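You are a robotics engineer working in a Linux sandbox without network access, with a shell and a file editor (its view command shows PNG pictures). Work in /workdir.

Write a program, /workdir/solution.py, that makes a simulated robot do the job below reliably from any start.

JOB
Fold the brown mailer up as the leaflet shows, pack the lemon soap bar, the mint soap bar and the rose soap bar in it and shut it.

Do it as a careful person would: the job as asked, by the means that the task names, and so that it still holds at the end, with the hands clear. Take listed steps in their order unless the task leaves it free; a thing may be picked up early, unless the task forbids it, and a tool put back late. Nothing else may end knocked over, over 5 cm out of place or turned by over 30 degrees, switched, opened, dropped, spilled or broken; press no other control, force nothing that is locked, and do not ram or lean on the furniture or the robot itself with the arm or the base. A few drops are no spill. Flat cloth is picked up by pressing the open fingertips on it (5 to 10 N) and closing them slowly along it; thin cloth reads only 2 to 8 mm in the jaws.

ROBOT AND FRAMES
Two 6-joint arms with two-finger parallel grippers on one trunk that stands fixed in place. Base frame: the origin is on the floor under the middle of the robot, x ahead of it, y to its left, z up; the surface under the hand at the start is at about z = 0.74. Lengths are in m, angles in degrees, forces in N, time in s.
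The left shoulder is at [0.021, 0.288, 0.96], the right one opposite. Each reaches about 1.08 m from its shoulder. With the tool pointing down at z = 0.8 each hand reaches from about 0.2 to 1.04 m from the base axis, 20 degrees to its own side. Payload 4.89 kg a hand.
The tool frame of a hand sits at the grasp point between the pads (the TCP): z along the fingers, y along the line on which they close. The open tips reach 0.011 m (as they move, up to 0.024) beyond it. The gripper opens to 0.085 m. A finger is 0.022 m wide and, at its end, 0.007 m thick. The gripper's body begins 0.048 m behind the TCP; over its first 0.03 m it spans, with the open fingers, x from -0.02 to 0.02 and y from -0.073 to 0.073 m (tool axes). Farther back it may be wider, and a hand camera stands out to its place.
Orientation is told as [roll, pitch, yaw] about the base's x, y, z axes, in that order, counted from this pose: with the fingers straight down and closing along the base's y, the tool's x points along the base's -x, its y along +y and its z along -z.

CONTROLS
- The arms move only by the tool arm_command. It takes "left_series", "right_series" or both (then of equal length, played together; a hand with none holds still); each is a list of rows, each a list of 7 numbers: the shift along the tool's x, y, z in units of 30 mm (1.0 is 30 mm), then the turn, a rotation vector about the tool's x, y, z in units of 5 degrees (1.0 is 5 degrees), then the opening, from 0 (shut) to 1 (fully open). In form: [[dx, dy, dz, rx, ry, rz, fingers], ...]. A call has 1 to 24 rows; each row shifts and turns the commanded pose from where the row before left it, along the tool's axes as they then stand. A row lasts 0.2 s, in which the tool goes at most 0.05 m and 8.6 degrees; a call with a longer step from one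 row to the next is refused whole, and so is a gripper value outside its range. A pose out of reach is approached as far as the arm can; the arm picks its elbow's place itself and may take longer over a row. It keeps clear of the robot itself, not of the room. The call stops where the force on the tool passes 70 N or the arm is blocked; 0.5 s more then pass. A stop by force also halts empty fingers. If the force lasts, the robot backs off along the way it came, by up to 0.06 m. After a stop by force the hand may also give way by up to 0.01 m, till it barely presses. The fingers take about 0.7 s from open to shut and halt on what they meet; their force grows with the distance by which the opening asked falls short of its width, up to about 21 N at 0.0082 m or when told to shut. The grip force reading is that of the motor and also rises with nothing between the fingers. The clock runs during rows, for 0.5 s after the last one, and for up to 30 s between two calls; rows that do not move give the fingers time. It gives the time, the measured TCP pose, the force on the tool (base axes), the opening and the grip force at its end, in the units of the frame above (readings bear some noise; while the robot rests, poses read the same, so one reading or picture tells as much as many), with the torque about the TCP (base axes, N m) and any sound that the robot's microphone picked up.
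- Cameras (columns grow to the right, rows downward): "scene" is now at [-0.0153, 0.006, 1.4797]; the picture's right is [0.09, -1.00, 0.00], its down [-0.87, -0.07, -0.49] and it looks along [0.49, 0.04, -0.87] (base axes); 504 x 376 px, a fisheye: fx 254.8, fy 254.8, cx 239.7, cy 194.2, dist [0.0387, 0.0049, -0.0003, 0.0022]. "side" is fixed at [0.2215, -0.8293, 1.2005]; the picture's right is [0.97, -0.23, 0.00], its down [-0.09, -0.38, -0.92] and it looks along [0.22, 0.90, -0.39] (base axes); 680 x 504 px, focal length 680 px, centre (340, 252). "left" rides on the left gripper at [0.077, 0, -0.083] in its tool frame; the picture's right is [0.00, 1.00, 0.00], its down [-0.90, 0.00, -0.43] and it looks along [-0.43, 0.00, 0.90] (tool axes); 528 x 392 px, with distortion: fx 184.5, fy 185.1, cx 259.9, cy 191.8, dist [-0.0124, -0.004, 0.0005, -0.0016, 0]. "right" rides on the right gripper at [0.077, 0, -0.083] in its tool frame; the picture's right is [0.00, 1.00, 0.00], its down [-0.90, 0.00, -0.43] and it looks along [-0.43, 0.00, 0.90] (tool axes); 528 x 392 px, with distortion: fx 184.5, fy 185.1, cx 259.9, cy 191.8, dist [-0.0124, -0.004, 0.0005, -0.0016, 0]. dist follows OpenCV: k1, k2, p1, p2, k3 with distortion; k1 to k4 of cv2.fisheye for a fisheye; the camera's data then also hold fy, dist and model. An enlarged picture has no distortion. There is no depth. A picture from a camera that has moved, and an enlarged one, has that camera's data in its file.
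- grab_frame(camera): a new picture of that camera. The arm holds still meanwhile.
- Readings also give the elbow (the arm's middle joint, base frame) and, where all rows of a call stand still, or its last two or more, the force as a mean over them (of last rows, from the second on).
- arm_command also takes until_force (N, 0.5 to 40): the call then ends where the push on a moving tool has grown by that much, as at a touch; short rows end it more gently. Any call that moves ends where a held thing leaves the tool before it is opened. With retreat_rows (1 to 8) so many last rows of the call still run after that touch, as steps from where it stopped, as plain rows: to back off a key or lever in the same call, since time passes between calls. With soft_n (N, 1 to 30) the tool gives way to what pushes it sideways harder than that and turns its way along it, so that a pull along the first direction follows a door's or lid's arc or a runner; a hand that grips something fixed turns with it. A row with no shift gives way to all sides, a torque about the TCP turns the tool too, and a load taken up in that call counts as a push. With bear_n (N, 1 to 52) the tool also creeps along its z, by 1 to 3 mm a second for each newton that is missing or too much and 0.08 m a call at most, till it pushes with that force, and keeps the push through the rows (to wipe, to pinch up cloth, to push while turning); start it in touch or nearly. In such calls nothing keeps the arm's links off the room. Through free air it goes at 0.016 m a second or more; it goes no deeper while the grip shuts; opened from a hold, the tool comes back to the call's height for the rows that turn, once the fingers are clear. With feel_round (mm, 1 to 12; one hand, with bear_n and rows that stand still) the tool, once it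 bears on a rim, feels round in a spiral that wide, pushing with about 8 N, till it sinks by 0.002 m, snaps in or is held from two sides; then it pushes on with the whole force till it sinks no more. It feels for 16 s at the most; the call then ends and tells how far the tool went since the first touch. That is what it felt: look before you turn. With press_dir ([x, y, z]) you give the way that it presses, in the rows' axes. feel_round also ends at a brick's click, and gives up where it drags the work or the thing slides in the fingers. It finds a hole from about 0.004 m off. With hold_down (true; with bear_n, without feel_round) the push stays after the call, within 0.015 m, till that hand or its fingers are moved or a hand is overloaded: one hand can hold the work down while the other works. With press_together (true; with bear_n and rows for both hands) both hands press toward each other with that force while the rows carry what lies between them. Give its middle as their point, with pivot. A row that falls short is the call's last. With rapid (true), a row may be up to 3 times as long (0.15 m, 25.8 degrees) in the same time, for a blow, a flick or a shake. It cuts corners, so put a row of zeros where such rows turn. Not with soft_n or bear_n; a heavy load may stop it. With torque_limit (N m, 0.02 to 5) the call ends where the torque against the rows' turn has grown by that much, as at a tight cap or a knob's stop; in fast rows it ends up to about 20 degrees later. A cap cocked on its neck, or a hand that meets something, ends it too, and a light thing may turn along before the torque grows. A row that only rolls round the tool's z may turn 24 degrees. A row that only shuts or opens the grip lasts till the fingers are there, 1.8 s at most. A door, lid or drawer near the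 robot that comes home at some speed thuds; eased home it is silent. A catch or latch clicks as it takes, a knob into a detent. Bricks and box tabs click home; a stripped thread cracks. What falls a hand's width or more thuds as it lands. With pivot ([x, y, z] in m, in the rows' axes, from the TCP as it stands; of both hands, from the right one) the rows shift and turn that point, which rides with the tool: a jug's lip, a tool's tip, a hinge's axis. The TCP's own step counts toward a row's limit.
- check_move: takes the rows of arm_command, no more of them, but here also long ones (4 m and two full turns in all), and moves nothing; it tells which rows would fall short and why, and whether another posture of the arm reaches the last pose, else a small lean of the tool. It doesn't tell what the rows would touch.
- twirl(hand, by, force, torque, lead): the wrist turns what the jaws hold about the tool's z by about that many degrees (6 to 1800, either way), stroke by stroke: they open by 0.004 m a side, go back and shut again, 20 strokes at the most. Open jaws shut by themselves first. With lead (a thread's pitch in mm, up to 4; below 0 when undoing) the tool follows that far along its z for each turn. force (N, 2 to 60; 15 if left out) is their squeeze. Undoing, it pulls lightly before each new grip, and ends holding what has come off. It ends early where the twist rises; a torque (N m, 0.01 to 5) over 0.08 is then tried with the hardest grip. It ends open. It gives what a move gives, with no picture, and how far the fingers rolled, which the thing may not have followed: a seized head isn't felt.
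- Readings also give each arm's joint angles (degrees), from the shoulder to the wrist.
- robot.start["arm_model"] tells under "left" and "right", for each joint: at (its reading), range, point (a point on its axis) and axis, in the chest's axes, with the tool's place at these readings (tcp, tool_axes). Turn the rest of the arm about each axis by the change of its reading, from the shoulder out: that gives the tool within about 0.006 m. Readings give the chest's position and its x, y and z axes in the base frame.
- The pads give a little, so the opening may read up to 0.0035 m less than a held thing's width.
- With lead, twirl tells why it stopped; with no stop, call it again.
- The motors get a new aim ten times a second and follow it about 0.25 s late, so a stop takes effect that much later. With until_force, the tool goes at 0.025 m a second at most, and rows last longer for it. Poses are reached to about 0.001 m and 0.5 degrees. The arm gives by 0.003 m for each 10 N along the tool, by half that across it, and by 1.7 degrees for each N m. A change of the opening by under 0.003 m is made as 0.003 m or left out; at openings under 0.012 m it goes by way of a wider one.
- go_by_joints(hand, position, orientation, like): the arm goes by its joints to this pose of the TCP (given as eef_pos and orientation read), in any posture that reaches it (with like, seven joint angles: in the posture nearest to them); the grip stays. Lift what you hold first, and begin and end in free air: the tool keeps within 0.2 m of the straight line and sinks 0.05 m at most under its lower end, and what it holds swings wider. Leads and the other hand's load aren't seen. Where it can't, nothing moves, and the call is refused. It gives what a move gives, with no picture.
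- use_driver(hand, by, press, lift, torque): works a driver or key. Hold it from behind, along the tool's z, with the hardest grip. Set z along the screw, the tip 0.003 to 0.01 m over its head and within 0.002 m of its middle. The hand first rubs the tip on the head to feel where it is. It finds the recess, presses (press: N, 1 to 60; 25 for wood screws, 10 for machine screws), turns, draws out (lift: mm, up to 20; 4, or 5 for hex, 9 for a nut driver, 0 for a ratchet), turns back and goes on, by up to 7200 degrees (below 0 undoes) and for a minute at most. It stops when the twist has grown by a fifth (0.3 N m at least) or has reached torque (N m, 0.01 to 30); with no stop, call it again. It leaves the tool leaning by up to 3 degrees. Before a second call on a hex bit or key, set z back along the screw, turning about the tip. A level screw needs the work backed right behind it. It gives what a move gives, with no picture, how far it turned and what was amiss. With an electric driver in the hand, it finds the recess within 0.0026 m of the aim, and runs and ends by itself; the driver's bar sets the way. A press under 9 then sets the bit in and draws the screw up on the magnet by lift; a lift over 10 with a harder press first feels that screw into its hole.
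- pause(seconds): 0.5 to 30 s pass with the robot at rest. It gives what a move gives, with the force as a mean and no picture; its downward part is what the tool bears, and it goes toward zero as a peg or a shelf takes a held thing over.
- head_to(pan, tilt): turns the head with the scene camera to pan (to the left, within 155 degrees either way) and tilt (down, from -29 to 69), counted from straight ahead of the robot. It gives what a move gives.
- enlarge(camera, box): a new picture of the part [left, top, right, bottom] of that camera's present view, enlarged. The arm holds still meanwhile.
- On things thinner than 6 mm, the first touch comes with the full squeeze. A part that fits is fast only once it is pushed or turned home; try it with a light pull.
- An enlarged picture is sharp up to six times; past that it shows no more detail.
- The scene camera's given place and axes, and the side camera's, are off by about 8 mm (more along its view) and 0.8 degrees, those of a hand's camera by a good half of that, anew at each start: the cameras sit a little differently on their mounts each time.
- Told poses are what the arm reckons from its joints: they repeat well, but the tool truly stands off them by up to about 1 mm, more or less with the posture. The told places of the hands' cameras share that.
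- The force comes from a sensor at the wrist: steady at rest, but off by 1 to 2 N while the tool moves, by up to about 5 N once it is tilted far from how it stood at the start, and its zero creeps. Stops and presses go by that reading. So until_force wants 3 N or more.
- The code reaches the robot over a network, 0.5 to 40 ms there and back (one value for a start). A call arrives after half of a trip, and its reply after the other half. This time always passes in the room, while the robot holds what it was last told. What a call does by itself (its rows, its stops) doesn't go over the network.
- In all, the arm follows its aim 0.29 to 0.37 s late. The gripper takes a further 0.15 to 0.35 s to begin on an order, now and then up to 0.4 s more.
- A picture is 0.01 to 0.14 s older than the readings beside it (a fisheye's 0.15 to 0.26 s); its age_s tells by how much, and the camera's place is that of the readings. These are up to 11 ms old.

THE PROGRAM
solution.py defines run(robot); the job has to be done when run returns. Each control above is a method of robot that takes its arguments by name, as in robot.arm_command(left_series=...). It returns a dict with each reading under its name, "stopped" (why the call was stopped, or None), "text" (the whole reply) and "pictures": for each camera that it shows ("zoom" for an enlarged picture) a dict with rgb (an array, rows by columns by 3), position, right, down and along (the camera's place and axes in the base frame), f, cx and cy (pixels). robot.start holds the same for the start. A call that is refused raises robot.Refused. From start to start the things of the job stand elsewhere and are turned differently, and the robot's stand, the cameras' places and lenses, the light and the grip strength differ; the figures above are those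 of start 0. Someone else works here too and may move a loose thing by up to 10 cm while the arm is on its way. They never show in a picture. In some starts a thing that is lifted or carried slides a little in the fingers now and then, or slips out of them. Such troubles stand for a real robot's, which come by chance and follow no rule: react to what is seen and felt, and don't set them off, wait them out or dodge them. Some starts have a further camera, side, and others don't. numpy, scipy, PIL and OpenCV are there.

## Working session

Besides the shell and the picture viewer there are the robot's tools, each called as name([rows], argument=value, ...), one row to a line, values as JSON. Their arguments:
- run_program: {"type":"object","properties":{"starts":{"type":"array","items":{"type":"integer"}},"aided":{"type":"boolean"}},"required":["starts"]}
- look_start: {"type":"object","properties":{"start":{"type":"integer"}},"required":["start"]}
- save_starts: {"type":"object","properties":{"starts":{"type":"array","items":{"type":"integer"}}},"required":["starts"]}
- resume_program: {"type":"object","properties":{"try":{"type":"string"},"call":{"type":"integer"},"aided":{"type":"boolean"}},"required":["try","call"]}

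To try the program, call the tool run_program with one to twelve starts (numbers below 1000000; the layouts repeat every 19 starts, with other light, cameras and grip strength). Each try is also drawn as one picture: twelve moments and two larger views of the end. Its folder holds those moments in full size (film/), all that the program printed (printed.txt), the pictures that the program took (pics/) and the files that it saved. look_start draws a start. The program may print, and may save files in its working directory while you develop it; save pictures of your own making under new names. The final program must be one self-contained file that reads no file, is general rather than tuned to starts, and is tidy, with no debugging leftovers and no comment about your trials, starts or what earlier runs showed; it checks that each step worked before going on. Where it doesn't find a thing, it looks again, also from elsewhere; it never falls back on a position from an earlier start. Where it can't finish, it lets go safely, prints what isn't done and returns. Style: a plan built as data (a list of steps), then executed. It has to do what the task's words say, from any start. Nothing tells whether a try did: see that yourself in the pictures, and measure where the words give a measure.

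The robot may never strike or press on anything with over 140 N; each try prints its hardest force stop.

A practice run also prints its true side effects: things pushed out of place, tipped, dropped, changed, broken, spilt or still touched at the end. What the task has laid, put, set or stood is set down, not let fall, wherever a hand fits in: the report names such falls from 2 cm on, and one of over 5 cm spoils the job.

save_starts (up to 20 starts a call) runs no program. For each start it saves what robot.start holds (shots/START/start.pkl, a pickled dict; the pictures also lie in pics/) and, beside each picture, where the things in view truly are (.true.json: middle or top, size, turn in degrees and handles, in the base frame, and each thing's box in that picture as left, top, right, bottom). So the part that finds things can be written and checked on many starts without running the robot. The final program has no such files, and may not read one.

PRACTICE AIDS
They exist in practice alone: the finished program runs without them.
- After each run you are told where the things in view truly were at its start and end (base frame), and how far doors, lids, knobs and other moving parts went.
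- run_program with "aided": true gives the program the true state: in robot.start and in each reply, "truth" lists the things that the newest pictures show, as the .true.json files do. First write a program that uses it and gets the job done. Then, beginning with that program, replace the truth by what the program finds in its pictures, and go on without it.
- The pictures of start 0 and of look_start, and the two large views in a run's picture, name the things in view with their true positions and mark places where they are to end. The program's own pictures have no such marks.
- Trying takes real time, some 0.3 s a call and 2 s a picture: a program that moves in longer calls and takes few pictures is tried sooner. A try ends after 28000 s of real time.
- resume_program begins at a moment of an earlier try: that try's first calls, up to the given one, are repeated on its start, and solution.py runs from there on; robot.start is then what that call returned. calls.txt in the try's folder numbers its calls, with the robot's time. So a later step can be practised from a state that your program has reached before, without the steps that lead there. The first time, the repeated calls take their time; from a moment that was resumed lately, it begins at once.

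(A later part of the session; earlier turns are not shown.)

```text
truly, at the start (base frame, m): brown mailer middle [0.486, 0.008, 0.741], turned -114.0 degrees; lemon soap bar middle [0.711, 0.223, 0.748], turned 141.0 degrees; brown mailer inside top [0.49, 0.006, 0.743], turned -114.0 degrees; mint soap bar middle [0.532, -0.198, 0.748], turned 70.0 degrees; rose soap bar middle [0.688, -0.221, 0.748], turned 111.0 degrees; filter housing middle [0.665, -0.353, 0.789], turned -90.0 degrees; filter housing middle [0.575, -0.353, 0.789], turned -90.0 degrees; silt cartridge middle [0.66, -0.435, 0.783], turned -90.0 degrees; mineral cartridge middle [0.58, -0.435, 0.783], turned -90.0 degrees; filter housing middle [0.485, -0.353, 0.789], turned -90.0 degrees; carbon cartridge middle [0.5, -0.435, 0.783], turned -90.0 degrees; brown mailer left inner wall middle [0.566, 0.185, 0.741], turned to -0.0 degrees (shut 90.0, open 0.0); brown mailer left wall top middle [0.552, 0.154, 0.741], turned to -0.0 degrees (shut 90.0, open 0.0); blue button middle [0.62, 0.38, 0.747], turned -90.0 degrees; red ringed valve middle [0.55, 0.38, 0.774], turned -90.0 degrees; brown mailer left outer wall middle [0.538, 0.122, 0.741], turned to -0.0 degrees (shut 90.0, open 0.0)
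truly, at the end (base frame, m): brown mailer middle [0.497, 0.011, 0.741], turned -114.0 degrees; lemon soap bar middle [0.522, 0.059, 0.751], turned 63.0 degrees; brown mailer inside top [0.5, 0.01, 0.743], turned -114.0 degrees; mint soap bar middle [0.479, -0.039, 0.751], turned 70.0 degrees; rose soap bar middle [0.5, 0.011, 0.751], turned 66.0 degrees; filter housing middle [0.485, -0.353, 0.789], turned -90.0 degrees; carbon cartridge middle [0.5, -0.435, 0.783], turned -90.0 degrees; filter housing middle [0.575, -0.353, 0.789], turned -90.0 degrees; spout ring middle [0.467, 0.405, 0.746], turned -90.0 degrees; red ringed valve middle [0.55, 0.38, 0.774], turned -90.0 degrees; mineral cartridge middle [0.58, -0.435, 0.783], turned -90.0 degrees; valve collar middle [0.455, 0.485, 0.754], turned -90.0 degrees; blue ringed valve middle [0.55, 0.438, 0.774], turned -90.0 degrees; brown mailer left wall top middle [0.533, 0.094, 0.805], turned to 88.6 degrees (shut 90.0, open 0.0); brown mailer right wall top middle [0.46, -0.071, 0.805], turned to 89.4 degrees (shut 90.0, open 0.0); filter housing middle [0.665, -0.353, 0.789], turned -90.0 degrees
truly, parts that move: brown mailer left inner wall turns from 90 (shut) to 0 (open) degrees: -0 at the start, -0 to 140 on the way, 90.7 at the end; brown mailer left wall top turns from 90 (shut) to 0 (open) degrees: -0 at the start, -0.5 to 91.1 on the way, 88.6 at the end; brown mailer left outer wall turns from 90 (shut) to 0 (open) degrees: -0 at the start, -0 to 90.5 on the way, 89.6 at the end; brown mailer right inner wall turns from 90 (shut) to 0 (open) degrees: -0 at the start, -0 to 139.9 on the way, 90 at the end; brown mailer left front ear turns from 90 (shut) to 0 (open) degrees: -0 at the start, -44.3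 to 150.4 on the way, 89.4 at the end; brown mailer right wall top turns from 90 (shut) to 0 (open) degrees: -0 at the start, -0 to 91.1 on the way, 89.4 at the end; brown mailer back wall turns from 90 (shut) to 0 (open) degrees: -0 at the start, -0.1 to 146.3 on the way, 90.9 at the end; brown mailer left back ear turns from 90 (shut) to 0 (open) degrees: 0 at the start, -23.6 to 160.2 on the way, 89.5 at the end
The mailer is folded, packed and shut.

start 333: the program ran to its end; ended at 817 s after 363 calls; force stops 0; side effects: none; picture: runs/104_start333/film.png
truly, at the start (base frame, m): brown mailer middle [0.423, 0.16, 0.741], turned -79.0 degrees; lemon soap bar middle [0.667, 0.362, 0.748], turned -83.0 degrees; brown mailer inside top [0.427, 0.161, 0.743], turned -79.0 degrees; mint soap bar middle [0.638, -0.159, 0.748], turned -54.0 degrees; rose soap bar middle [0.664, 0.032, 0.748], turned -51.0 degrees; red ringed valve middle [0.55, 0.43, 0.774], turned -90.0 degrees; blue ringed valve middle [0.55, 0.488, 0.774], turned -90.0 degrees; blue button middle [0.62, 0.43, 0.747], turned -90.0 degrees; red button middle [0.62, 0.488, 0.747], turned -90.0 degrees; spout ring middle [0.467, 0.455, 0.746], turned -90.0 degrees; brown mailer left lid wing middle [0.563, 0.296, 0.741], turned to 0.0 degrees (shut 90.0, open 0.0); brown mailer left back ear middle [0.481, 0.287, 0.741], turned to 0.0 degrees (shut 90.0, open 0.0); valve collar middle [0.455, 0.535, 0.754], turned -90.0 degrees; brown mailer right inner wall middle [0.461, -0.03, 0.741], turned to -0.0 degrees (shut 90.0, open 0.0); filter housing middle [0.575, -0.303, 0.789], turned -90.0 degrees; brown mailer right wall top middle [0.455, 0.004, 0.741], turned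 to -0.0 degrees (shut 90.0, open 0.0)
truly, at the end (base frame, m): brown mailer middle [0.439, 0.155, 0.741], turned -88.0 degrees; lemon soap bar middle [0.441, 0.21, 0.751], turned -92.0 degrees; brown mailer inside top [0.443, 0.155, 0.743], turned -88.0 degrees; mint soap bar middle [0.445, 0.102, 0.751], turned -85.0 degrees; rose soap bar middle [0.443, 0.156, 0.751], turned -88.0 degrees; brown mailer left wall top middle [0.436, 0.245, 0.805], turned to 86.3 degrees (shut 90.0, open 0.0); filter housing middle [0.485, -0.303, 0.789], turned -90.0 degrees; brown mailer left lid wing middle [0.438, 0.237, 0.78], turned to 89.0 degrees (shut 90.0, open 0.0); brown mailer left outer wall middle [0.436, 0.248, 0.773], turned to 89.6 degrees (shut 90.0, open 0.0); carbon cartridge middle [0.5, -0.385, 0.783], turned -90.0 degrees; brown mailer left inner wall middle [0.437, 0.241, 0.774], turned to 93.0 degrees (shut 90.0, open 0.0); brown mailer left front ear middle [0.407, 0.244, 0.772], turned to 89.4 degrees (shut 90.0, open 0.0); brown mailer left back ear middle [0.465, 0.246, 0.771], turned to 89.5 degrees (shut 90.0, open 0.0); filter housing middle [0.575, -0.303, 0.789], turned -90.0 degrees; brown mailer lid middle [0.439, 0.155, 0.803], turned to 90.6 degrees (shut 90.0, open 0.0); mineral cartridge middle [0.58, -0.385, 0.783], turned -90.0 degrees
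truly, parts that move: brown mailer left lid wing turns from 90 (shut) to 0 (open) degrees: 0 at the start, 0 to 148 on the way, 89 at the end; brown mailer left back ear turns from 90 (shut) to 0 (open) degrees: 0 at the start, -26.5 to 158.3 on the way, 89.5 at the end; brown mailer right inner wall turns from 90 (shut) to 0 (open) degrees: -0 at the start, -0 to 140.3 on the way, 90.6 at the end; brown mailer right wall top turns from 90 (shut) to 0 (open) degrees: -0 at the start, -0.5 to 90.9 on the way, 88.8 at the end; brown mailer left wall top turns from 90 (shut) to 0 (open) degrees: -0 at the start, -0 to 88.6 on the way, 86.3 at the end; brown mailer left outer wall turns from 90 (shut) to 0 (open) degrees: -0 at the start, -0 to 90.5 on the way, 89.6 at the end; brown mailer left inner wall turns from 90 (shut) to 0 (open) degrees: -0 at the start, -0 to 139.9 on the way, 93 at the end; brown mailer left front ear turns from 90 (shut) to 0 (open) degrees: -0 at the start, -47.9 to 153 on the way, 89.4 at the end
Trouble while trying to pack the mint soap bar: the mint bar is not between the fingers
The mailer is folded, packed and shut.

start 337: the program ran to its end; ended at 812 s after 373 calls; force stops 0; side effects: none; picture: runs/104_start337/film.png
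truly, at the start (base frame, m): brown mailer middle [0.379, 0.02, 0.741], turned -67.0 degrees; lemon soap bar middle [0.604, 0.319, 0.748], turned 86.0 degrees; brown mailer inside top [0.383, 0.022, 0.743], turned -67.0 degrees; mint soap bar middle [0.606, -0.097, 0.748], turned -102.0 degrees; rose soap bar middle [0.681, -0.2, 0.748], turned 7.0 degrees; brown mailer right inner wall middle [0.455, -0.158, 0.741], turned to -0.0 degrees (shut 90.0, open 0.0); brown mailer left lid wing middle [0.489, 0.181, 0.741], turned to 0.0 degrees (shut 90.0, open 0.0); brown mailer right wall top middle [0.442, -0.127, 0.741], turned to -0.0 degrees (shut 90.0, open 0.0); filter housing middle [0.525, -0.353, 0.789], turned -90.0 degrees; brown mailer right back ear middle [0.498, -0.051, 0.741], turned to 0.0 degrees (shut 90.0, open 0.0); brown mailer right outer wall middle [0.428, -0.095, 0.741], turned to -0.0 degrees (shut 90.0, open 0.0); filter housing middle [0.615, -0.353, 0.789], turned -90.0 degrees; brown mailer tuck flap middle [0.602, 0.115, 0.741], turned to -0.0 degrees (shut 90.0, open 0.0); brown mailer lid middle [0.53, 0.085, 0.741], turned to -0.0 degrees (shut 90.0, open 0.0); brown mailer left back ear middle [0.41, 0.156, 0.741], turned to 0.0 degrees (shut 90.0, open 0.0); filter housing middle [0.435, -0.353, 0.789], turned -90.0 degrees
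truly, at the end (base frame, m): brown mailer middle [0.396, 0.055, 0.741], turned -81.0 degrees; lemon soap bar middle [0.393, 0.108, 0.751], turned -84.0 degrees; brown mailer inside top [0.4, 0.056, 0.743], turned -81.0 degrees; mint soap bar middle [0.409, 0.005, 0.751], turned -80.0 degrees; rose soap bar middle [0.402, 0.056, 0.751], turned -81.0 degrees; filter housing middle [0.435, -0.353, 0.789], turned -90.0 degrees; filter housing middle [0.525, -0.353, 0.789], turned -90.0 degrees; carbon cartridge middle [0.45, -0.435, 0.783], turned -90.0 degrees; red ringed valve middle [0.5, 0.38, 0.774], turned -90.0 degrees; spout ring middle [0.417, 0.405, 0.746], turned -90.0 degrees; brown mailer left wall top middle [0.382, 0.144, 0.805], turned to 89.2 degrees (shut 90.0, open 0.0); mineral cartridge middle [0.53, -0.435, 0.783], turned -90.0 degrees; blue ringed valve middle [0.5, 0.438, 0.774], turned -90.0 degrees; brown mailer left back ear middle [0.409, 0.148, 0.771], turned to 89.5 degrees (shut 90.0, open 0.0); filter housing middle [0.615, -0.353, 0.789], turned -90.0 degrees; brown mailer left outer wall middle [0.381, 0.147, 0.773], turned to 89.6 degrees (shut 90.0, open 0.0)
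truly, parts that move: brown mailer right inner wall turns from 90 (shut) to 0 (open) degrees: -0 at the start, -0 to 140.5 on the way, 88 at the end; brown mailer left lid wing turns from 90 (shut) to 0 (open) degrees: 0 at the start, 0 to 147.5 on the way, 89 at the end; brown mailer right wall top turns from 90 (shut) to 0 (open) degrees: -0 at the start, -0.5 to 93.5 on the way, 91.4 at the end; brown mailer right back ear turns from 90 (shut) to 0 (open) degrees: 0 at the start, -23.7 to 158.3 on the way, 90 at the end; brown mailer right outer wall turns from 90 (shut) to 0 (open) degrees: -0 at the start, -0.1 to 90.5 on the way, 89.6 at the end; brown mailer tuck flap turns from 90 (shut) to 0 (open) degrees: -0 at the start, -50.1 to 117.8 on the way, 90.5 at the end; brown mailer lid turns from 90 (shut) to 0 (open) degrees: -0 at the start, -11.7 to 89.1 on the way, 89.1 at the end; brown mailer left back ear turns from 90 (shut) to 0 (open) degrees: 0 at the start, -23.7 to 160.4 on the way, 89.5 at the end
Trouble while trying to pack the mint soap bar: the mint bar is not between the fingers
The mailer is folded, packed and shut.
```

```bash
cd /workdir; cat > dev/ends.py <<'E'
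import sys, glob, json, cv2, numpy as np
tiles = []
for d in sorted(glob.glob('/workdir/runs/%s_*' % sys.argv[1])):
    P = sorted(glob.glob(d + '/pics/*.png'), key=lambda f: int(f.split('/')[-1].split('_')[0]))
    hands = [f for f in P if 'left' in f or 'right' in f]; zooms = [f for f in P if 'zoom' in f]
    k = P.index(hands[-2]); after = [f for f in P[k:] if 'zoom' in f]
    row = []
    for f, crop in ((hands[-2], 0), (hands[-1], 0), (zooms[-1], 1)):
        im = cv2.imread(f); h, w = im.shape[:2]
        im = im[h // 6:-h // 6, w // 6:-w // 6] if crop else im[:h * 3 // 4, w // 6:-w // 6]
        row.append(cv2.resize(im, (215, 180), interpolation=cv2.INTER_AREA))
    t = np.hstack(row); cv2.putText(t, d[-3:], (3, 16), 0, .55, (0, 255, 255), 2); tiles.append(t)
tiles += [np.zeros_like(tiles[0])] * (len(tiles) % 2)
cv2.imwrite('/workdir/pics/ends.png', np.vstack([np.hstack(tiles[i:i + 2]) for i in range(0, len(tiles), 2)]))
E
python3 dev/ends.py 104
```

```text
(no output)
```

View /workdir/pics/ends.png

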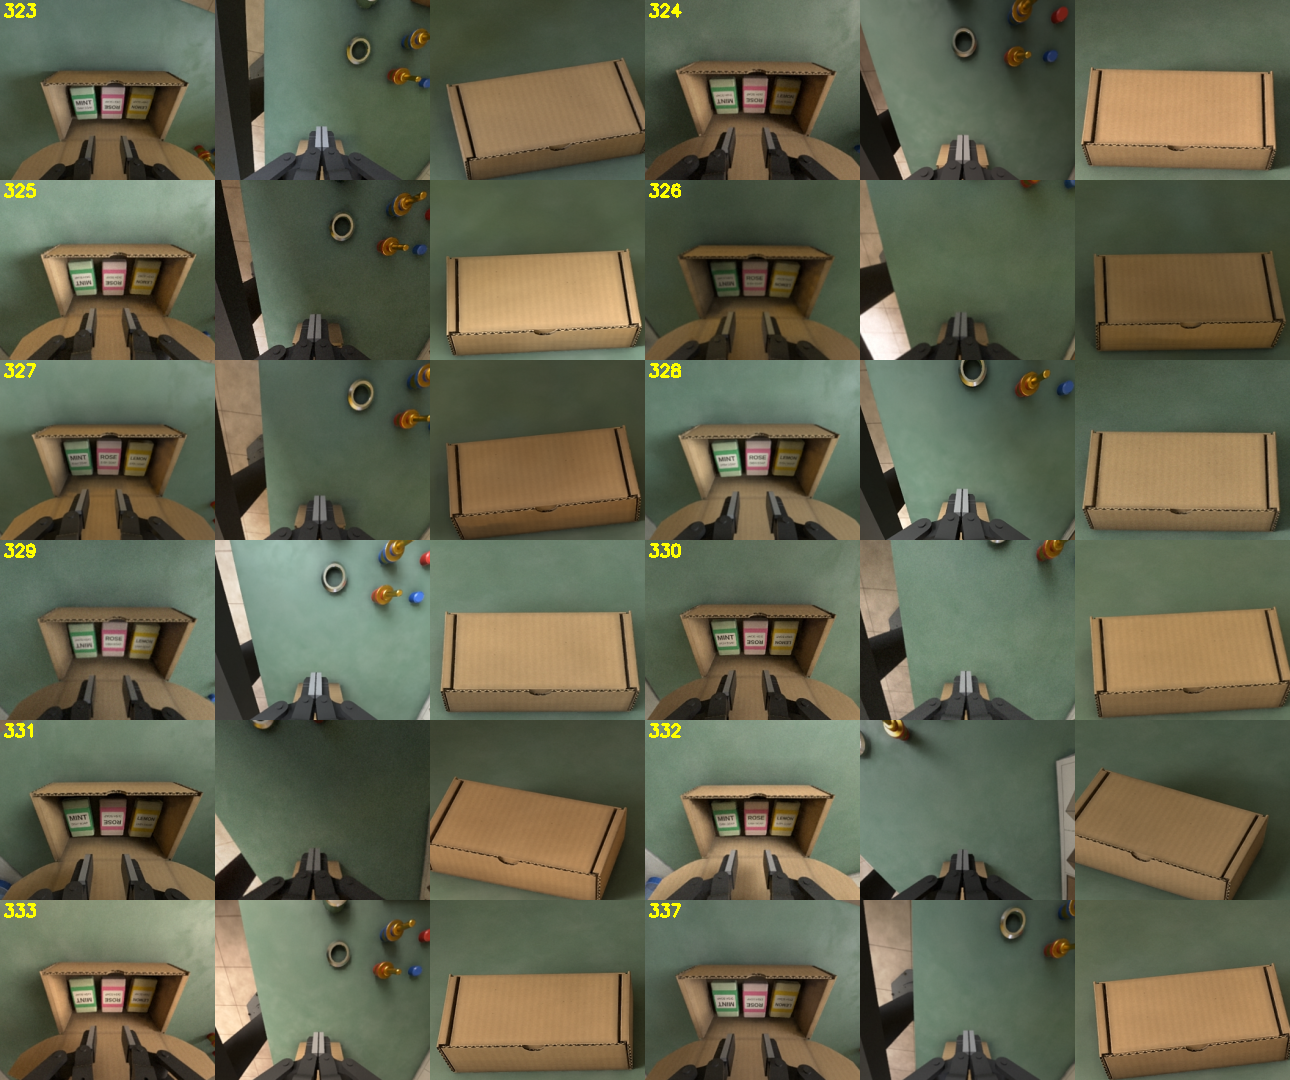

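run_program(starts=[334,335,336,338,339,340,341,343,345,347,352,356])

```text
start 334: the program ran to its end; ended at 766 s after 350 calls; force stops 0; side effects: none; picture: runs/105_start334/film.png
truly, at the start (base frame, m): brown mailer middle [0.441, -0.025, 0.741], turned -116.0 degrees; lemon soap bar middle [0.629, 0.205, 0.748], turned 73.0 degrees; brown mailer inside top [0.444, -0.026, 0.743], turned -116.0 degrees; mint soap bar middle [0.482, -0.285, 0.748], turned -65.0 degrees; rose soap bar middle [0.627, -0.265, 0.748], turned 149.0 degrees; brown mailer left inner wall middle [0.525, 0.15, 0.741], turned to -0.0 degrees (shut 90.0, open 0.0); red ringed valve middle [0.5, 0.28, 0.774], turned -90.0 degrees; brown mailer left wall top middle [0.51, 0.12, 0.741], turned to -0.0 degrees (shut 90.0, open 0.0); blue button middle [0.57, 0.28, 0.747], turned -90.0 degrees; brown mailer left outer wall middle [0.495, 0.088, 0.741], turned to -0.0 degrees (shut 90.0, open 0.0); filter housing middle [0.525, -0.453, 0.789], turned -90.0 degrees; filter housing middle [0.615, -0.453, 0.789], turned -90.0 degrees; blue ringed valve middle [0.5, 0.338, 0.774], turned -90.0 degrees; brown mailer left front ear middle [0.416, 0.112, 0.741], turned to -0.0 degrees (shut 90.0, open 0.0); brown mailer left back ear middle [0.563, 0.042, 0.741], turned to 0.0 degrees (shut 90.0, open 0.0); red button middle [0.57, 0.338, 0.747], turned -90.0 degrees
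truly, at the end (base frame, m): brown mailer middle [0.422, -0.025, 0.741], turned -103.0 degrees; lemon soap bar middle [0.439, 0.026, 0.751], turned 73.0 degrees; brown mailer inside top [0.426, -0.026, 0.743], turned -103.0 degrees; mint soap bar middle [0.414, -0.078, 0.751], turned -99.0 degrees; rose soap bar middle [0.425, -0.027, 0.751], turned 78.0 degrees; filter housing middle [0.435, -0.453, 0.789], turned -90.0 degrees; blue ringed valve middle [0.5, 0.338, 0.774], turned -90.0 degrees; valve collar middle [0.405, 0.385, 0.754], turned -90.0 degrees; spout ring middle [0.417, 0.305, 0.746], turned -90.0 degrees; red ringed valve middle [0.5, 0.28, 0.774], turned -90.0 degrees; filter housing middle [0.525, -0.453, 0.789], turned -90.0 degrees; valve collar middle [0.405, 0.46, 0.754], turned -90.0 degrees; brown mailer right wall top middle [0.402, -0.113, 0.804], turned to 91.1 degrees (shut 90.0, open 0.0); red button middle [0.57, 0.338, 0.747], turned -90.0 degrees; blue button middle [0.57, 0.28, 0.747], turned -90.0 degrees; brown mailer right back ear middle [0.43, -0.119, 0.771], turned to 90.0 degrees (shut 90.0, open 0.0)
truly, parts that move: brown mailer left inner wall turns from 90 (shut) to 0 (open) degrees: -0 at the start, -0 to 140 on the way, 94 at the end; brown mailer left wall top turns from 90 (shut) to 0 (open) degrees: -0 at the start, -0.5 to 88.1 on the way, 85.3 at the end; brown mailer left outer wall turns from 90 (shut) to 0 (open) degrees: -0 at the start, -0 to 90.5 on the way, 89.6 at the end; brown mailer left front ear turns from 90 (shut) to 0 (open) degrees: -0 at the start, -45.7 to 154.7 on the way, 89.4 at the end; brown mailer left back ear turns from 90 (shut) to 0 (open) degrees: 0 at the start, -27.8 to 157.3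 on the way, 89.5 at the end; brown mailer right inner wall turns from 90 (shut) to 0 (open) degrees: -0 at the start, -0 to 140.2 on the way, 88.2 at the end; brown mailer right wall top turns from 90 (shut) to 0 (open) degrees: -0 at the start, -0 to 93.5 on the way, 91.1 at the end; brown mailer back wall turns from 90 (shut) to 0 (open) degrees: -0 at the start, -0.1 to 148 on the way, 90.9 at the end
The mailer is folded, packed and shut.

start 335: the program ran to its end; ended at 750 s after 340 calls; force stops 0; side effects: none; picture: runs/105_start335/film.png
truly, at the start (base frame, m): brown mailer middle [0.383, -0.043, 0.741], turned -76.0 degrees; lemon soap bar middle [0.396, 0.257, 0.748], turned -85.0 degrees; brown mailer inside top [0.387, -0.042, 0.743], turned -76.0 degrees; mint soap bar middle [0.543, -0.233, 0.748], turned 41.0 degrees; rose soap bar middle [0.647, -0.196, 0.748], turned 76.0 degrees; filter housing middle [0.615, -0.403, 0.789], turned -90.0 degrees; blue button middle [0.57, 0.33, 0.747], turned -90.0 degrees; filter housing middle [0.525, -0.403, 0.789], turned -90.0 degrees; silt cartridge middle [0.61, -0.485, 0.783], turned -90.0 degrees; soap parcel leaflet middle [0.825, 0.076, 0.873], turned -88.0 degrees; brown mailer left lid wing middle [0.516, 0.099, 0.741], turned to 0.0 degrees (shut 90.0, open 0.0); red ringed valve middle [0.5, 0.33, 0.774], turned -90.0 degrees; brown mailer tuck flap middle [0.618, 0.017, 0.741], turned to -0.0 degrees (shut 90.0, open 0.0); mineral cartridge middle [0.53, -0.485, 0.783], turned -90.0 degrees; red button middle [0.57, 0.388, 0.747], turned -90.0 degrees; blue ringed valve middle [0.5, 0.388, 0.774], turned -90.0 degrees
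truly, at the end (base frame, m): brown mailer middle [0.389, -0.044, 0.741], turned -73.0 degrees; lemon soap bar middle [0.378, 0.011, 0.751], turned -78.0 degrees; brown mailer inside top [0.393, -0.042, 0.743], turned -73.0 degrees; mint soap bar middle [0.413, -0.095, 0.751], turned -68.0 degrees; rose soap bar middle [0.394, -0.043, 0.751], turned 107.0 degrees; filter housing middle [0.435, -0.403, 0.789], turned -90.0 degrees; filter housing middle [0.525, -0.403, 0.789], turned -90.0 degrees; red ringed valve middle [0.5, 0.33, 0.774], turned -90.0 degrees; spout ring middle [0.417, 0.355, 0.746], turned -90.0 degrees; blue ringed valve middle [0.5, 0.388, 0.774], turned -90.0 degrees; valve collar middle [0.405, 0.435, 0.754], turned -90.0 degrees; carbon cartridge middle [0.45, -0.485, 0.783], turned -90.0 degrees; brown mailer right wall top middle [0.416, -0.13, 0.804], turned to 92.8 degrees (shut 90.0, open 0.0); blue button middle [0.57, 0.33, 0.747], turned -90.0 degrees; brown mailer right front ear middle [0.388, -0.138, 0.772], turned to 89.6 degrees (shut 90.0, open 0.0); brown mailer right outer wall middle [0.417, -0.133, 0.773], turned to 89.6 degrees (shut 90.0, open 0.0)
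truly, parts that move: brown mailer left lid wing turns from 90 (shut) to 0 (open) degrees: 0 at the start, 0 to 147.7 on the way, 89 at the end; brown mailer tuck flap turns from 90 (shut) to 0 (open) degrees: -0 at the start, -50.5 to 120.3 on the way, 89 at the end; brown mailer right inner wall turns from 90 (shut) to 0 (open) degrees: -0 at the start, -0 to 139.5 on the way, 86.5 at the end; brown mailer right wall top turns from 90 (shut) to 0 (open) degrees: -0 at the start, -0.5 to 94.5 on the way, 92.8 at the end; brown mailer back wall turns from 90 (shut) to 0 (open) degrees: -0 at the start, -0.1 to 146.3 on the way, 91 at the end; brown mailer right back ear turns from 90 (shut) to 0 (open) degrees: 0 at the start, -23.6 to 159 on the way, 89.9 at the end; brown mailer left back ear turns from 90 (shut) to 0 (open) degrees: 0 at the start, -23.6 to 159.7 on the way, 89.5 at the end; brown mailer lid turns from 90 (shut) to 0 (open) degrees: -0 at the start, -11.9 to 90.6 on the way, 90.6 at the end
The mailer is folded, packed and shut.

start 336: the program ran to its end; ended at 896 s after 412 calls; force stops 0; side effects: none; picture: runs/105_start336/film.png
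truly, at the start (base frame, m): brown mailer middle [0.41, 0.016, 0.741], turned 26.0 degrees; lemon soap bar middle [0.557, 0.284, 0.748], turned 140.0 degrees; brown mailer inside top [0.408, 0.019, 0.743], turned 26.0 degrees; mint soap bar middle [0.576, -0.168, 0.748], turned 154.0 degrees; rose soap bar middle [0.377, -0.225, 0.748], turned -70.0 degrees; filter housing middle [0.565, -0.353, 0.789], turned -90.0 degrees; filter housing middle [0.475, -0.353, 0.789], turned -90.0 degrees; soap parcel leaflet middle [0.738, 0.105, 0.873], turned -85.0 degrees; filter housing middle [0.385, -0.353, 0.789], turned -90.0 degrees; blue button middle [0.52, 0.38, 0.747], turned -90.0 degrees; red button middle [0.52, 0.438, 0.747], turned -90.0 degrees; mixer tap leaflet middle [0.734, 0.63, 0.873], turned -90.0 degrees; brown mailer front wall middle [0.446, -0.059, 0.741], turned to 0.0 degrees (shut 90.0, open 0.0); silt cartridge middle [0.56, -0.435, 0.783], turned -90.0 degrees; mineral cartridge middle [0.48, -0.435, 0.783], turned -90.0 degrees; brown mailer right front ear middle [0.547, -0.008, 0.741], turned to -0.0 degrees (shut 90.0, open 0.0)
truly, at the end (base frame, m): brown mailer middle [0.35, 0.012, 0.741], turned -89.0 degrees; lemon soap bar middle [0.352, 0.066, 0.751], turned 90.0 degrees; brown mailer inside top [0.354, 0.012, 0.743], turned -89.0 degrees; mint soap bar middle [0.354, -0.042, 0.751], turned 91.0 degrees; rose soap bar middle [0.352, 0.012, 0.751], turned -89.0 degrees; filter housing middle [0.385, -0.353, 0.789], turned -90.0 degrees; filter housing middle [0.475, -0.353, 0.789], turned -90.0 degrees; carbon cartridge middle [0.4, -0.435, 0.783], turned -90.0 degrees; red ringed valve middle [0.45, 0.38, 0.774], turned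 -90.0 degrees; mineral cartridge middle [0.48, -0.435, 0.783], turned -90.0 degrees; filter housing middle [0.565, -0.353, 0.789], turned -90.0 degrees; blue ringed valve middle [0.45, 0.438, 0.774], turned -90.0 degrees; spout ring middle [0.367, 0.405, 0.746], turned -90.0 degrees; blue button middle [0.52, 0.38, 0.747], turned -90.0 degrees; silt cartridge middle [0.56, -0.435, 0.783], turned -90.0 degrees; red button middle [0.52, 0.438, 0.747], turned -90.0 degrees
truly, parts that move: brown mailer front wall turns from 90 (shut) to 0 (open) degrees: 0 at the start, 0 to 151.4 on the way, 89.2 at the end; brown mailer right front ear turns from 90 (shut) to 0 (open) degrees: -0 at the start, -46 to 151.5 on the way, 89.8 at the end; brown mailer right lid wing turns from 90 (shut) to 0 (open) degrees: 0 at the start, -0.2 to 149.9 on the way, 89 at the end; brown mailer back wall turns from 90 (shut) to 0 (open) degrees: -0 at the start, -0.1 to 146.8 on the way, 91.1 at the end; brown mailer right back ear turns from 90 (shut) to 0 (open) degrees: 0 at the start, -25.1 to 159.4 on the way, 90 at the end; brown mailer lid turns from 90 (shut) to 0 (open) degrees: -0 at the start, -11.5 to 89.9 on the way, 89.9 at the end; brown mailer left back ear turns from 90 (shut) to 0 (open) degrees: 0 at the start, -25.1 to 153 on the way, 89.5 at the end; brown mailer right outer wall turns from 90 (shut) to 0 (open) degrees: -0 at the start, -0 to 90.4 on the way, 89.6 at the end
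The mailer is folded, packed and shut.

start 338: the program ran to its end; ended at 827 s after 378 calls; force stops 0; side effects: none; picture: runs/105_start338/film.png
truly, at the start (base frame, m): brown mailer middle [0.302, 0.054, 0.741], turned -85.0 degrees; lemon soap bar middle [0.514, 0.286, 0.748], turned -178.0 degrees; brown mailer inside top [0.306, 0.054, 0.743], turned -85.0 degrees; mint soap bar middle [0.478, -0.156, 0.748], turned 76.0 degrees; rose soap bar middle [0.574, -0.08, 0.748], turned -113.0 degrees; filter housing middle [0.565, -0.353, 0.789], turned -90.0 degrees; filter housing middle [0.475, -0.353, 0.789], turned -90.0 degrees; brown mailer right lid wing middle [0.474, -0.038, 0.741], turned to 0.0 degrees (shut 90.0, open 0.0); blue button middle [0.52, 0.38, 0.747], turned -90.0 degrees; red button middle [0.52, 0.438, 0.747], turned -90.0 degrees; filter housing middle [0.385, -0.353, 0.789], turned -90.0 degrees; soap parcel leaflet middle [0.737, 0.064, 0.873], turned -92.0 degrees; silt cartridge middle [0.56, -0.435, 0.783], turned -90.0 degrees; brown mailer right back ear middle [0.392, -0.052, 0.741], turned to 0.0 degrees (shut 90.0, open 0.0); red ringed valve middle [0.45, 0.38, 0.774], turned -90.0 degrees; mixer tap leaflet middle [0.733, 0.63, 0.873], turned -90.0 degrees
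truly, at the end (base frame, m): brown mailer middle [0.349, 0.056, 0.741], turned -100.0 degrees; lemon soap bar middle [0.361, 0.11, 0.751], turned 80.0 degrees; brown mailer inside top [0.353, 0.055, 0.743], turned -100.0 degrees; mint soap bar middle [0.344, 0.004, 0.751], turned 84.0 degrees; rose soap bar middle [0.352, 0.057, 0.751], turned -100.0 degrees; filter housing middle [0.385, -0.353, 0.789], turned -90.0 degrees; filter housing middle [0.475, -0.353, 0.789], turned -90.0 degrees; red ringed valve middle [0.45, 0.38, 0.774], turned -90.0 degrees; carbon cartridge middle [0.4, -0.435, 0.783], turned -90.0 degrees; mineral cartridge middle [0.48, -0.435, 0.783], turned -90.0 degrees; filter housing middle [0.565, -0.353, 0.789], turned -90.0 degrees; blue ringed valve middle [0.45, 0.438, 0.774], turned -90.0 degrees; spout ring middle [0.367, 0.405, 0.746], turned -90.0 degrees; brown mailer left wall top middle [0.364, 0.145, 0.804], turned to 92.1 degrees (shut 90.0, open 0.0); blue button middle [0.52, 0.38, 0.747], turned -90.0 degrees; silt cartridge middle [0.56, -0.435, 0.783], turned -90.0 degrees
truly, parts that move: brown mailer right lid wing turns from 90 (shut) to 0 (open) degrees: 0 at the start, 0 to 149.4 on the way, 89 at the end; brown mailer right back ear turns from 90 (shut) to 0 (open) degrees: 0 at the start, -26 to 156.4 on the way, 89.5 at the end; brown mailer back wall turns from 90 (shut) to 0 (open) degrees: -0 at the start, -0.1 to 147.1 on the way, 91.1 at the end; brown mailer left back ear turns from 90 (shut) to 0 (open) degrees: 0 at the start, -26 to 159.2 on the way, 89.5 at the end; brown mailer lid turns from 90 (shut) to 0 (open) degrees: -0 at the start, -11.2 to 89.6 on the way, 89.6 at the end; brown mailer left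 outer wall turns from 90 (shut) to 0 (open) degrees: -0 at the start, -0 to 90.5 on the way, 89.6 at the end; brown mailer front wall turns from 90 (shut) to 0 (open) degrees: 0 at the start, 0 to 150.6 on the way, 89.2 at the end; brown mailer right outer wall turns from 90 (shut) to 0 (open) degrees: -0 at the start, -0.1 to 90.5 on the way, 89.6 at the end
Trouble while trying to pack the rose soap bar: the fingers do not get round the rose bar
The mailer is folded, packed and shut.

start 339: the program ran to its end; ended at 782 s after 349 calls; force stops 0; side effects: none; picture: runs/105_start339/film.png
truly, at the start (base frame, m): brown mailer middle [0.382, 0.053, 0.741], turned -71.0 degrees; lemon soap bar middle [0.503, 0.303, 0.748], turned 19.0 degrees; brown mailer inside top [0.386, 0.054, 0.743], turned -71.0 degrees; mint soap bar middle [0.646, -0.25, 0.748], turned -146.0 degrees; rose soap bar middle [0.65, -0.137, 0.748], turned 114.0 degrees; brown mailer right inner wall middle [0.445, -0.13, 0.741], turned to -0.0 degrees (shut 90.0, open 0.0); filter housing middle [0.525, -0.353, 0.789], turned -90.0 degrees; brown mailer right wall top middle [0.434, -0.098, 0.741], turned to -0.0 degrees (shut 90.0, open 0.0); filter housing middle [0.615, -0.353, 0.789], turned -90.0 degrees; brown mailer right back ear middle [0.496, -0.027, 0.741], turned to 0.0 degrees (shut 90.0, open 0.0); filter housing middle [0.435, -0.353, 0.789], turned -90.0 degrees; brown mailer right outer wall middle [0.423, -0.065, 0.741], turned to -0.0 degrees (shut 90.0, open 0.0); blue button middle [0.57, 0.38, 0.747], turned -90.0 degrees; brown mailer right lid wing middle [0.572, 0.007, 0.741], turned to 0.0 degrees (shut 90.0, open 0.0); red ringed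 valve middle [0.5, 0.38, 0.774], turned -90.0 degrees; red button middle [0.57, 0.438, 0.747], turned -90.0 degrees
truly, at the end (base frame, m): brown mailer middle [0.42, 0.055, 0.741], turned -79.0 degrees; lemon soap bar middle [0.413, 0.108, 0.751], turned -82.0 degrees; brown mailer inside top [0.424, 0.056, 0.743], turned -79.0 degrees; mint soap bar middle [0.435, 0.005, 0.751], turned -75.0 degrees; rose soap bar middle [0.423, 0.056, 0.751], turned 102.0 degrees; filter housing middle [0.435, -0.353, 0.789], turned -90.0 degrees; filter housing middle [0.525, -0.353, 0.789], turned -90.0 degrees; carbon cartridge middle [0.45, -0.435, 0.783], turned -90.0 degrees; red ringed valve middle [0.5, 0.38, 0.774], turned -90.0 degrees; spout ring middle [0.417, 0.405, 0.746], turned -90.0 degrees; brown mailer left wall top middle [0.402, 0.143, 0.804], turned to 90.7 degrees (shut 90.0, open 0.0); mineral cartridge middle [0.53, -0.435, 0.783], turned -90.0 degrees; blue ringed valve middle [0.5, 0.438, 0.774], turned -90.0 degrees; brown mailer left back ear middle [0.43, 0.149, 0.771], turned to 89.5 degrees (shut 90.0, open 0.0); brown mailer left outer wall middle [0.402, 0.147, 0.773], turned to 89.6 degrees (shut 90.0, open 0.0); filter housing middle [0.615, -0.353, 0.789], turned -90.0 degrees
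truly, parts that move: brown mailer right inner wall turns from 90 (shut) to 0 (open) degrees: -0 at the start, -0 to 140.1 on the way, 90.6 at the end; brown mailer right wall top turns from 90 (shut) to 0 (open) degrees: -0 at the start, -0.5 to 90.3 on the way, 88.7 at the end; brown mailer right back ear turns from 90 (shut) to 0 (open) degrees: 0 at the start, -27.2 to 157.6 on the way, 89.5 at the end; brown mailer right outer wall turns from 90 (shut) to 0 (open) degrees: -0 at the start, -0 to 90.5 on the way, 89.6 at the end; brown mailer right lid wing turns from 90 (shut) to 0 (open) degrees: 0 at the start, 0 to 148.3 on the way, 89 at the end; brown mailer left inner wall turns from 90 (shut) to 0 (open) degrees: -0 at the start, -0 to 139.7 on the way, 88.6 at the end; brown mailer left back ear turns from 90 (shut) to 0 (open) degrees: 0 at the start, -27.2 to 158 on the way, 89.5 at the end; brown mailer left lid wing turns from 90 (shut) to 0 (open) degrees: 0 at the start, 0 to 147.1 on the way, 89 at the end
The mailer is folded, packed and shut.

start 340: the program ran to its end; ended at 783 s after 350 calls; force stops 0; side effects: none; picture: runs/105_start340/film.png
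truly, at the start (base frame, m): brown mailer middle [0.537, 0.042, 0.741], turned -97.0 degrees; lemon soap bar middle [0.733, 0.234, 0.748], turned -147.0 degrees; brown mailer inside top [0.541, 0.042, 0.743], turned -97.0 degrees; mint soap bar middle [0.663, -0.19, 0.748], turned 101.0 degrees; rose soap bar middle [0.762, -0.129, 0.748], turned 166.0 degrees; red ringed valve middle [0.6, 0.33, 0.774], turned -90.0 degrees; brown mailer left inner wall middle [0.562, 0.235, 0.741], turned to -0.0 degrees (shut 90.0, open 0.0); blue ringed valve middle [0.6, 0.388, 0.774], turned -90.0 degrees; brown mailer left wall top middle [0.557, 0.201, 0.741], turned to -0.0 degrees (shut 90.0, open 0.0); blue button middle [0.67, 0.33, 0.747], turned -90.0 degrees; spout ring middle [0.517, 0.355, 0.746], turned -90.0 degrees; brown mailer left outer wall middle [0.553, 0.166, 0.741], turned to -0.0 degrees (shut 90.0, open 0.0); red button middle [0.67, 0.388, 0.747], turned -90.0 degrees; brown mailer left back ear middle [0.632, 0.144, 0.741], turned to 0.0 degrees (shut 90.0, open 0.0); brown mailer right inner wall middle [0.512, -0.15, 0.741], turned to -0.0 degrees (shut 90.0, open 0.0); brown mailer right wall top middle [0.516, -0.116, 0.741], turned to -0.0 degrees (shut 90.0, open 0.0)
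truly, at the end (base frame, m): brown mailer middle [0.519, 0.035, 0.741], turned -89.0 degrees; lemon soap bar middle [0.522, 0.088, 0.751], turned 87.0 degrees; brown mailer inside top [0.523, 0.035, 0.743], turned -89.0 degrees; mint soap bar middle [0.524, -0.017, 0.751], turned 95.0 degrees; rose soap bar middle [0.523, 0.036, 0.751], turned 90.0 degrees; filter housing middle [0.535, -0.403, 0.789], turned -90.0 degrees; spout ring middle [0.517, 0.355, 0.746], turned -90.0 degrees; valve collar middle [0.505, 0.435, 0.754], turned -90.0 degrees; brown mailer left wall top middle [0.517, 0.125, 0.805], turned to 87.7 degrees (shut 90.0, open 0.0); red ringed valve middle [0.6, 0.33, 0.774], turned -90.0 degrees; carbon cartridge middle [0.55, -0.485, 0.783], turned -90.0 degrees; filter housing middle [0.625, -0.403, 0.789], turned -90.0 degrees; blue ringed valve middle [0.6, 0.388, 0.774], turned -90.0 degrees; brown mailer left front ear middle [0.488, 0.125, 0.772], turned to 89.4 degrees (shut 90.0, open 0.0); brown mailer left outer wall middle [0.517, 0.129, 0.773], turned to 89.6 degrees (shut 90.0, open 0.0); brown mailer left lid wing middle [0.518, 0.118, 0.78], turned to 89.0 degrees (shut 90.0, open 0.0)
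truly, parts that move: brown mailer left inner wall turns from 90 (shut) to 0 (open) degrees: -0 at the start, -0 to 140 on the way, 91.6 at the end; brown mailer left wall top turns from 90 (shut) to 0 (open) degrees: -0 at the start, -0 to 90.2 on the way, 87.7 at the end; brown mailer left outer wall turns from 90 (shut) to 0 (open) degrees: -0 at the start, -0 to 90.5 on the way, 89.6 at the end; brown mailer left back ear turns from 90 (shut) to 0 (open) degrees: 0 at the start, -25.9 to 159.8 on the way, 89.5 at the end; brown mailer right inner wall turns from 90 (shut) to 0 (open) degrees: -0 at the start, -0 to 139.6 on the way, 90.2 at the end; brown mailer right wall top turns from 90 (shut) to 0 (open) degrees: -0 at the start, -0.6 to 90.9 on the way, 89.1 at the end; brown mailer left front ear turns from 90 (shut) to 0 (open) degrees: -0 at the start, -45.4 to 150.8 on the way, 89.4 at the end; brown mailer back wall turns from 90 (shut) to 0 (open) degrees: -0 at the start, -0.1 to 147.1 on the way, 91.2 at the end
The mailer is folded, packed and shut.

start 341: the program ran to its end; ended at 967 s after 447 calls; force stops 0; side effects: none; picture: runs/105_start341/film.png
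truly, at the start (base frame, m): brown mailer middle [0.337, 0.144, 0.741], turned -112.0 degrees; lemon soap bar middle [0.556, 0.312, 0.748], turned -155.0 degrees; brown mailer inside top [0.341, 0.143, 0.743], turned -112.0 degrees; mint soap bar middle [0.525, -0.083, 0.748], turned 61.0 degrees; rose soap bar middle [0.339, -0.131, 0.748], turned -61.0 degrees; blue button middle [0.52, 0.38, 0.747], turned -90.0 degrees; red button middle [0.52, 0.438, 0.747], turned -90.0 degrees; filter housing middle [0.565, -0.353, 0.789], turned -90.0 degrees; red ringed valve middle [0.45, 0.38, 0.774], turned -90.0 degrees; blue ringed valve middle [0.45, 0.438, 0.774], turned -90.0 degrees; filter housing middle [0.475, -0.353, 0.789], turned -90.0 degrees; mixer tap leaflet middle [0.734, 0.63, 0.873], turned -90.0 degrees; soap parcel leaflet middle [0.757, 0.091, 0.873], turned -92.0 degrees; brown mailer tuck flap middle [0.561, 0.052, 0.741], turned to -0.0 degrees (shut 90.0, open 0.0); brown mailer left lid wing middle [0.529, 0.179, 0.741], turned to 0.0 degrees (shut 90.0, open 0.0); brown mailer left inner wall middle [0.411, 0.323, 0.741], turned to -0.0 degrees (shut 90.0, open 0.0)
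truly, at the end (base frame, m): brown mailer middle [0.356, 0.069, 0.741], turned -102.0 degrees; lemon soap bar middle [0.372, 0.119, 0.751], turned 74.0 degrees; brown mailer inside top [0.36, 0.068, 0.743], turned -102.0 degrees; mint soap bar middle [0.349, 0.016, 0.751], turned 82.0 degrees; rose soap bar middle [0.359, 0.068, 0.751], turned -102.0 degrees; filter housing middle [0.385, -0.353, 0.789], turned -90.0 degrees; filter housing middle [0.475, -0.353, 0.789], turned -90.0 degrees; red ringed valve middle [0.45, 0.38, 0.774], turned -90.0 degrees; carbon cartridge middle [0.4, -0.435, 0.783], turned -90.0 degrees; mineral cartridge middle [0.48, -0.435, 0.783], turned -90.0 degrees; filter housing middle [0.565, -0.353, 0.789], turned -90.0 degrees; brown mailer left wall top middle [0.374, 0.157, 0.804], turned to 90.8 degrees (shut 90.0, open 0.0); blue ringed valve middle [0.45, 0.438, 0.774], turned -90.0 degrees; spout ring middle [0.367, 0.405, 0.746], turned -90.0 degrees; blue button middle [0.52, 0.38, 0.747], turned -90.0 degrees; brown mailer left outer wall middle [0.375, 0.16, 0.773], turned to 89.6 degrees (shut 90.0, open 0.0)
truly, parts that move: brown mailer tuck flap turns from 90 (shut) to 0 (open) degrees: -0 at the start, -51.1 to 117.3 on the way, 88.9 at the end; brown mailer left lid wing turns from 90 (shut) to 0 (open) degrees: 0 at the start, 0 to 149.4 on the way, 89 at the end; brown mailer left inner wall turns from 90 (shut) to 0 (open) degrees: -0 at the start, -0 to 140.6 on the way, 88.5 at the end; brown mailer left wall top turns from 90 (shut) to 0 (open) degrees: -0 at the start, -0 to 94.4 on the way, 90.8 at the end; brown mailer left outer wall turns from 90 (shut) to 0 (open) degrees: -0 at the start, -0 to 90.5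 on the way, 89.6 at the end; brown mailer back wall turns from 90 (shut) to 0 (open) degrees: -0 at the start, -0.1 to 147.3 on the way, 90.9 at the end; brown mailer left back ear turns from 90 (shut) to 0 (open) degrees: 0 at the start, -26.4 to 159 on the way, 89.5 at the end; brown mailer lid turns from 90 (shut) to 0 (open) degrees: -0 at the start, -11.4 to 90.7 on the way, 90.7 at the end
Trouble while trying to pack the lemon soap bar: stopped in row 7 (left hand): the held thing left the tool
Trouble while trying to pack the lemon soap bar: stopped in row 23 (left hand): the held thing left the tool
Trouble while trying to pack the mint soap bar: stopped in row 12 (right hand): the held thing left the tool
The mailer is folded, packed and shut.

start 343: the program ran to its end; ended at 815 s after 374 calls; force stops 0; side effects: none; picture: runs/105_start343/film.png
truly, at the start (base frame, m): brown mailer middle [0.311, -0.013, 0.741], turned -103.0 degrees; lemon soap bar middle [0.591, 0.251, 0.748], turned 127.0 degrees; brown mailer inside top [0.315, -0.014, 0.743], turned -103.0 degrees; mint soap bar middle [0.36, -0.231, 0.748], turned 160.0 degrees; rose soap bar middle [0.688, -0.286, 0.748], turned -93.0 degrees; filter housing middle [0.565, -0.453, 0.789], turned -90.0 degrees; filter housing middle [0.475, -0.453, 0.789], turned -90.0 degrees; filter housing middle [0.385, -0.453, 0.789], turned -90.0 degrees; silt cartridge middle [0.56, -0.535, 0.783], turned -90.0 degrees; mineral cartridge middle [0.48, -0.535, 0.783], turned -90.0 degrees; brown mailer right lid wing middle [0.448, -0.151, 0.741], turned to 0.0 degrees (shut 90.0, open 0.0); carbon cartridge middle [0.4, -0.535, 0.783], turned -90.0 degrees; brown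 mailer left lid wing middle [0.495, 0.054, 0.741], turned to 0.0 degrees (shut 90.0, open 0.0); red ringed valve middle [0.45, 0.28, 0.774], turned -90.0 degrees; blue button middle [0.52, 0.28, 0.747], turned -90.0 degrees; brown mailer left back ear middle [0.416, 0.079, 0.741], turned to 0.0 degrees (shut 90.0, open 0.0)
truly, at the end (base frame, m): brown mailer middle [0.355, -0.016, 0.741], turned -91.0 degrees; lemon soap bar middle [0.361, 0.038, 0.751], turned 85.0 degrees; brown mailer inside top [0.359, -0.016, 0.743], turned -91.0 degrees; mint soap bar middle [0.357, -0.068, 0.751], turned -87.0 degrees; rose soap bar middle [0.357, -0.016, 0.751], turned -91.0 degrees; blue ringed valve middle [0.45, 0.338, 0.774], turned -90.0 degrees; red ringed valve middle [0.45, 0.28, 0.774], turned -90.0 degrees; filter housing middle [0.385, -0.453, 0.789], turned -90.0 degrees; filter housing middle [0.475, -0.453, 0.789], turned -90.0 degrees; spout ring middle [0.367, 0.305, 0.746], turned -90.0 degrees; valve collar middle [0.355, 0.385, 0.754], turned -90.0 degrees; red button middle [0.52, 0.338, 0.747], turned -90.0 degrees; blue button middle [0.52, 0.28, 0.747], turned -90.0 degrees; filter housing middle [0.565, -0.453, 0.789], turned -90.0 degrees; valve collar middle [0.355, 0.46, 0.754], turned -90.0 degrees; brown mailer right wall top middle [0.353, -0.106, 0.804], turned to 92.2 degrees (shut 90.0, open 0.0)
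truly, parts that move: brown mailer right lid wing turns from 90 (shut) to 0 (open) degrees: 0 at the start, 0 to 147.9 on the way, 89 at the end; brown mailer left lid wing turns from 90 (shut) to 0 (open) degrees: 0 at the start, 0 to 146 on the way, 89 at the end; brown mailer left back ear turns from 90 (shut) to 0 (open) degrees: 0 at the start, -27.4 to 160.3 on the way, 89.5 at the end; brown mailer left inner wall turns from 90 (shut) to 0 (open) degrees: -0 at the start, -0 to 139.7 on the way, 89.4 at the end; brown mailer back wall turns from 90 (shut) to 0 (open) degrees: -0 at the start, -0 to 147.6 on the way, 91.2 at the end; brown mailer lid turns from 90 (shut) to 0 (open) degrees: -0 at the start, -11.3 to 90.1 on the way, 90.1 at the end; brown mailer left outer wall turns from 90 (shut) to 0 (open) degrees: -0 at the start, -0.1 to 90.5 on the way, 89.6 at the end; brown mailer right back ear turns from 90 (shut) to 0 (open) degrees: 0 at the start, -27.4 to 157.6 on the way, 90 at the end
The mailer is folded, packed and shut.

start 345: the program ran to its end; ended at 754 s after 350 calls; force stops 0; side effects: none; picture: runs/105_start345/film.png
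truly, at the start (base frame, m): brown mailer middle [0.451, -0.13, 0.741], turned -90.0 degrees; lemon soap bar middle [0.67, 0.091, 0.748], turned -22.0 degrees; brown mailer inside top [0.455, -0.13, 0.743], turned -90.0 degrees; mint soap bar middle [0.567, -0.361, 0.748], turned -87.0 degrees; rose soap bar middle [0.735, -0.271, 0.748], turned 158.0 degrees; filter housing middle [0.485, -0.453, 0.789], turned -90.0 degrees; filter housing middle [0.575, -0.453, 0.789], turned -90.0 degrees; brown mailer left lid wing middle [0.614, -0.024, 0.741], turned to 0.0 degrees (shut 90.0, open 0.0); brown mailer left back ear middle [0.532, -0.017, 0.741], turned to 0.0 degrees (shut 90.0, open 0.0); filter housing middle [0.665, -0.453, 0.789], turned -90.0 degrees; carbon cartridge middle [0.5, -0.535, 0.783], turned -90.0 degrees; brown mailer left inner wall middle [0.45, 0.064, 0.741], turned to -0.0 degrees (shut 90.0, open 0.0); brown mailer left wall top middle [0.45, 0.03, 0.741], turned to -0.0 degrees (shut 90.0, open 0.0); brown mailer right inner wall middle [0.452, -0.324, 0.741], turned to -0.0 degrees (shut 90.0, open 0.0); brown mailer left outer wall middle [0.45, -0.005, 0.741], turned to -0.0 degrees (shut 90.0, open 0.0); soap parcel leaflet middle [0.854, 0.004, 0.873], turned -86.0 degrees
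truly, at the end (base frame, m): brown mailer middle [0.46, -0.09, 0.741], turned -90.0 degrees; lemon soap bar middle [0.466, -0.033, 0.751], turned -94.0 degrees; brown mailer inside top [0.464, -0.09, 0.743], turned -90.0 degrees; mint soap bar middle [0.465, -0.145, 0.751], turned -86.0 degrees; rose soap bar middle [0.463, -0.089, 0.751], turned 91.0 degrees; brown mailer right wall top middle [0.46, -0.18, 0.804], turned to 91.9 degrees (shut 90.0, open 0.0); valve collar middle [0.455, 0.385, 0.754], turned -90.0 degrees; filter housing middle [0.485, -0.453, 0.789], turned -90.0 degrees; spout ring middle [0.467, 0.305, 0.746], turned -90.0 degrees; brown mailer right outer wall middle [0.46, -0.184, 0.773], turned to 89.6 degrees (shut 90.0, open 0.0); brown mailer right front ear middle [0.431, -0.18, 0.772], turned to 89.7 degrees (shut 90.0, open 0.0); brown mailer right lid wing middle [0.461, -0.173, 0.78], turned to 89.0 degrees (shut 90.0, open 0.0); blue ringed valve middle [0.55, 0.338, 0.774], turned -90.0 degrees; brown mailer right inner wall middle [0.46, -0.177, 0.774], turned to 87.5 degrees (shut 90.0, open 0.0); red ringed valve middle [0.55, 0.28, 0.774], turned -90.0 degrees; brown mailer right back ear middle [0.488, -0.18, 0.771], turned to 90.0 degrees (shut 90.0, open 0.0)
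truly, parts that move: brown mailer left lid wing turns from 90 (shut) to 0 (open) degrees: 0 at the start, 0 to 144.7 on the way, 89 at the end; brown mailer left back ear turns from 90 (shut) to 0 (open) degrees: 0 at the start, -26.2 to 156.8 on the way, 89.5 at the end; brown mailer left inner wall turns from 90 (shut) to 0 (open) degrees: -0 at the start, -0 to 140.2 on the way, 91.5 at the end; brown mailer left wall top turns from 90 (shut) to 0 (open) degrees: -0 at the start, -0.5 to 90.7 on the way, 87.8 at the end; brown mailer right inner wall turns from 90 (shut) to 0 (open) degrees: -0 at the start, -0 to 139.9 on the way, 87.5 at the end; brown mailer left outer wall turns from 90 (shut) to 0 (open) degrees: -0 at the start, -0.1 to 90.5 on the way, 89.6 at the end; brown mailer right wall top turns from 90 (shut) to 0 (open) degrees: -0 at the start, -0 to 94.6 on the way, 91.9 at the end; brown mailer right outer wall turns from 90 (shut) to 0 (open) degrees: -0 at the start, -0.1 to 90.5 on the way, 89.6 at the end
The mailer is folded, packed and shut.

start 347: the program ran to its end; ended at 772 s after 351 calls; force stops 0; side effects: none; picture: runs/105_start347/film.png
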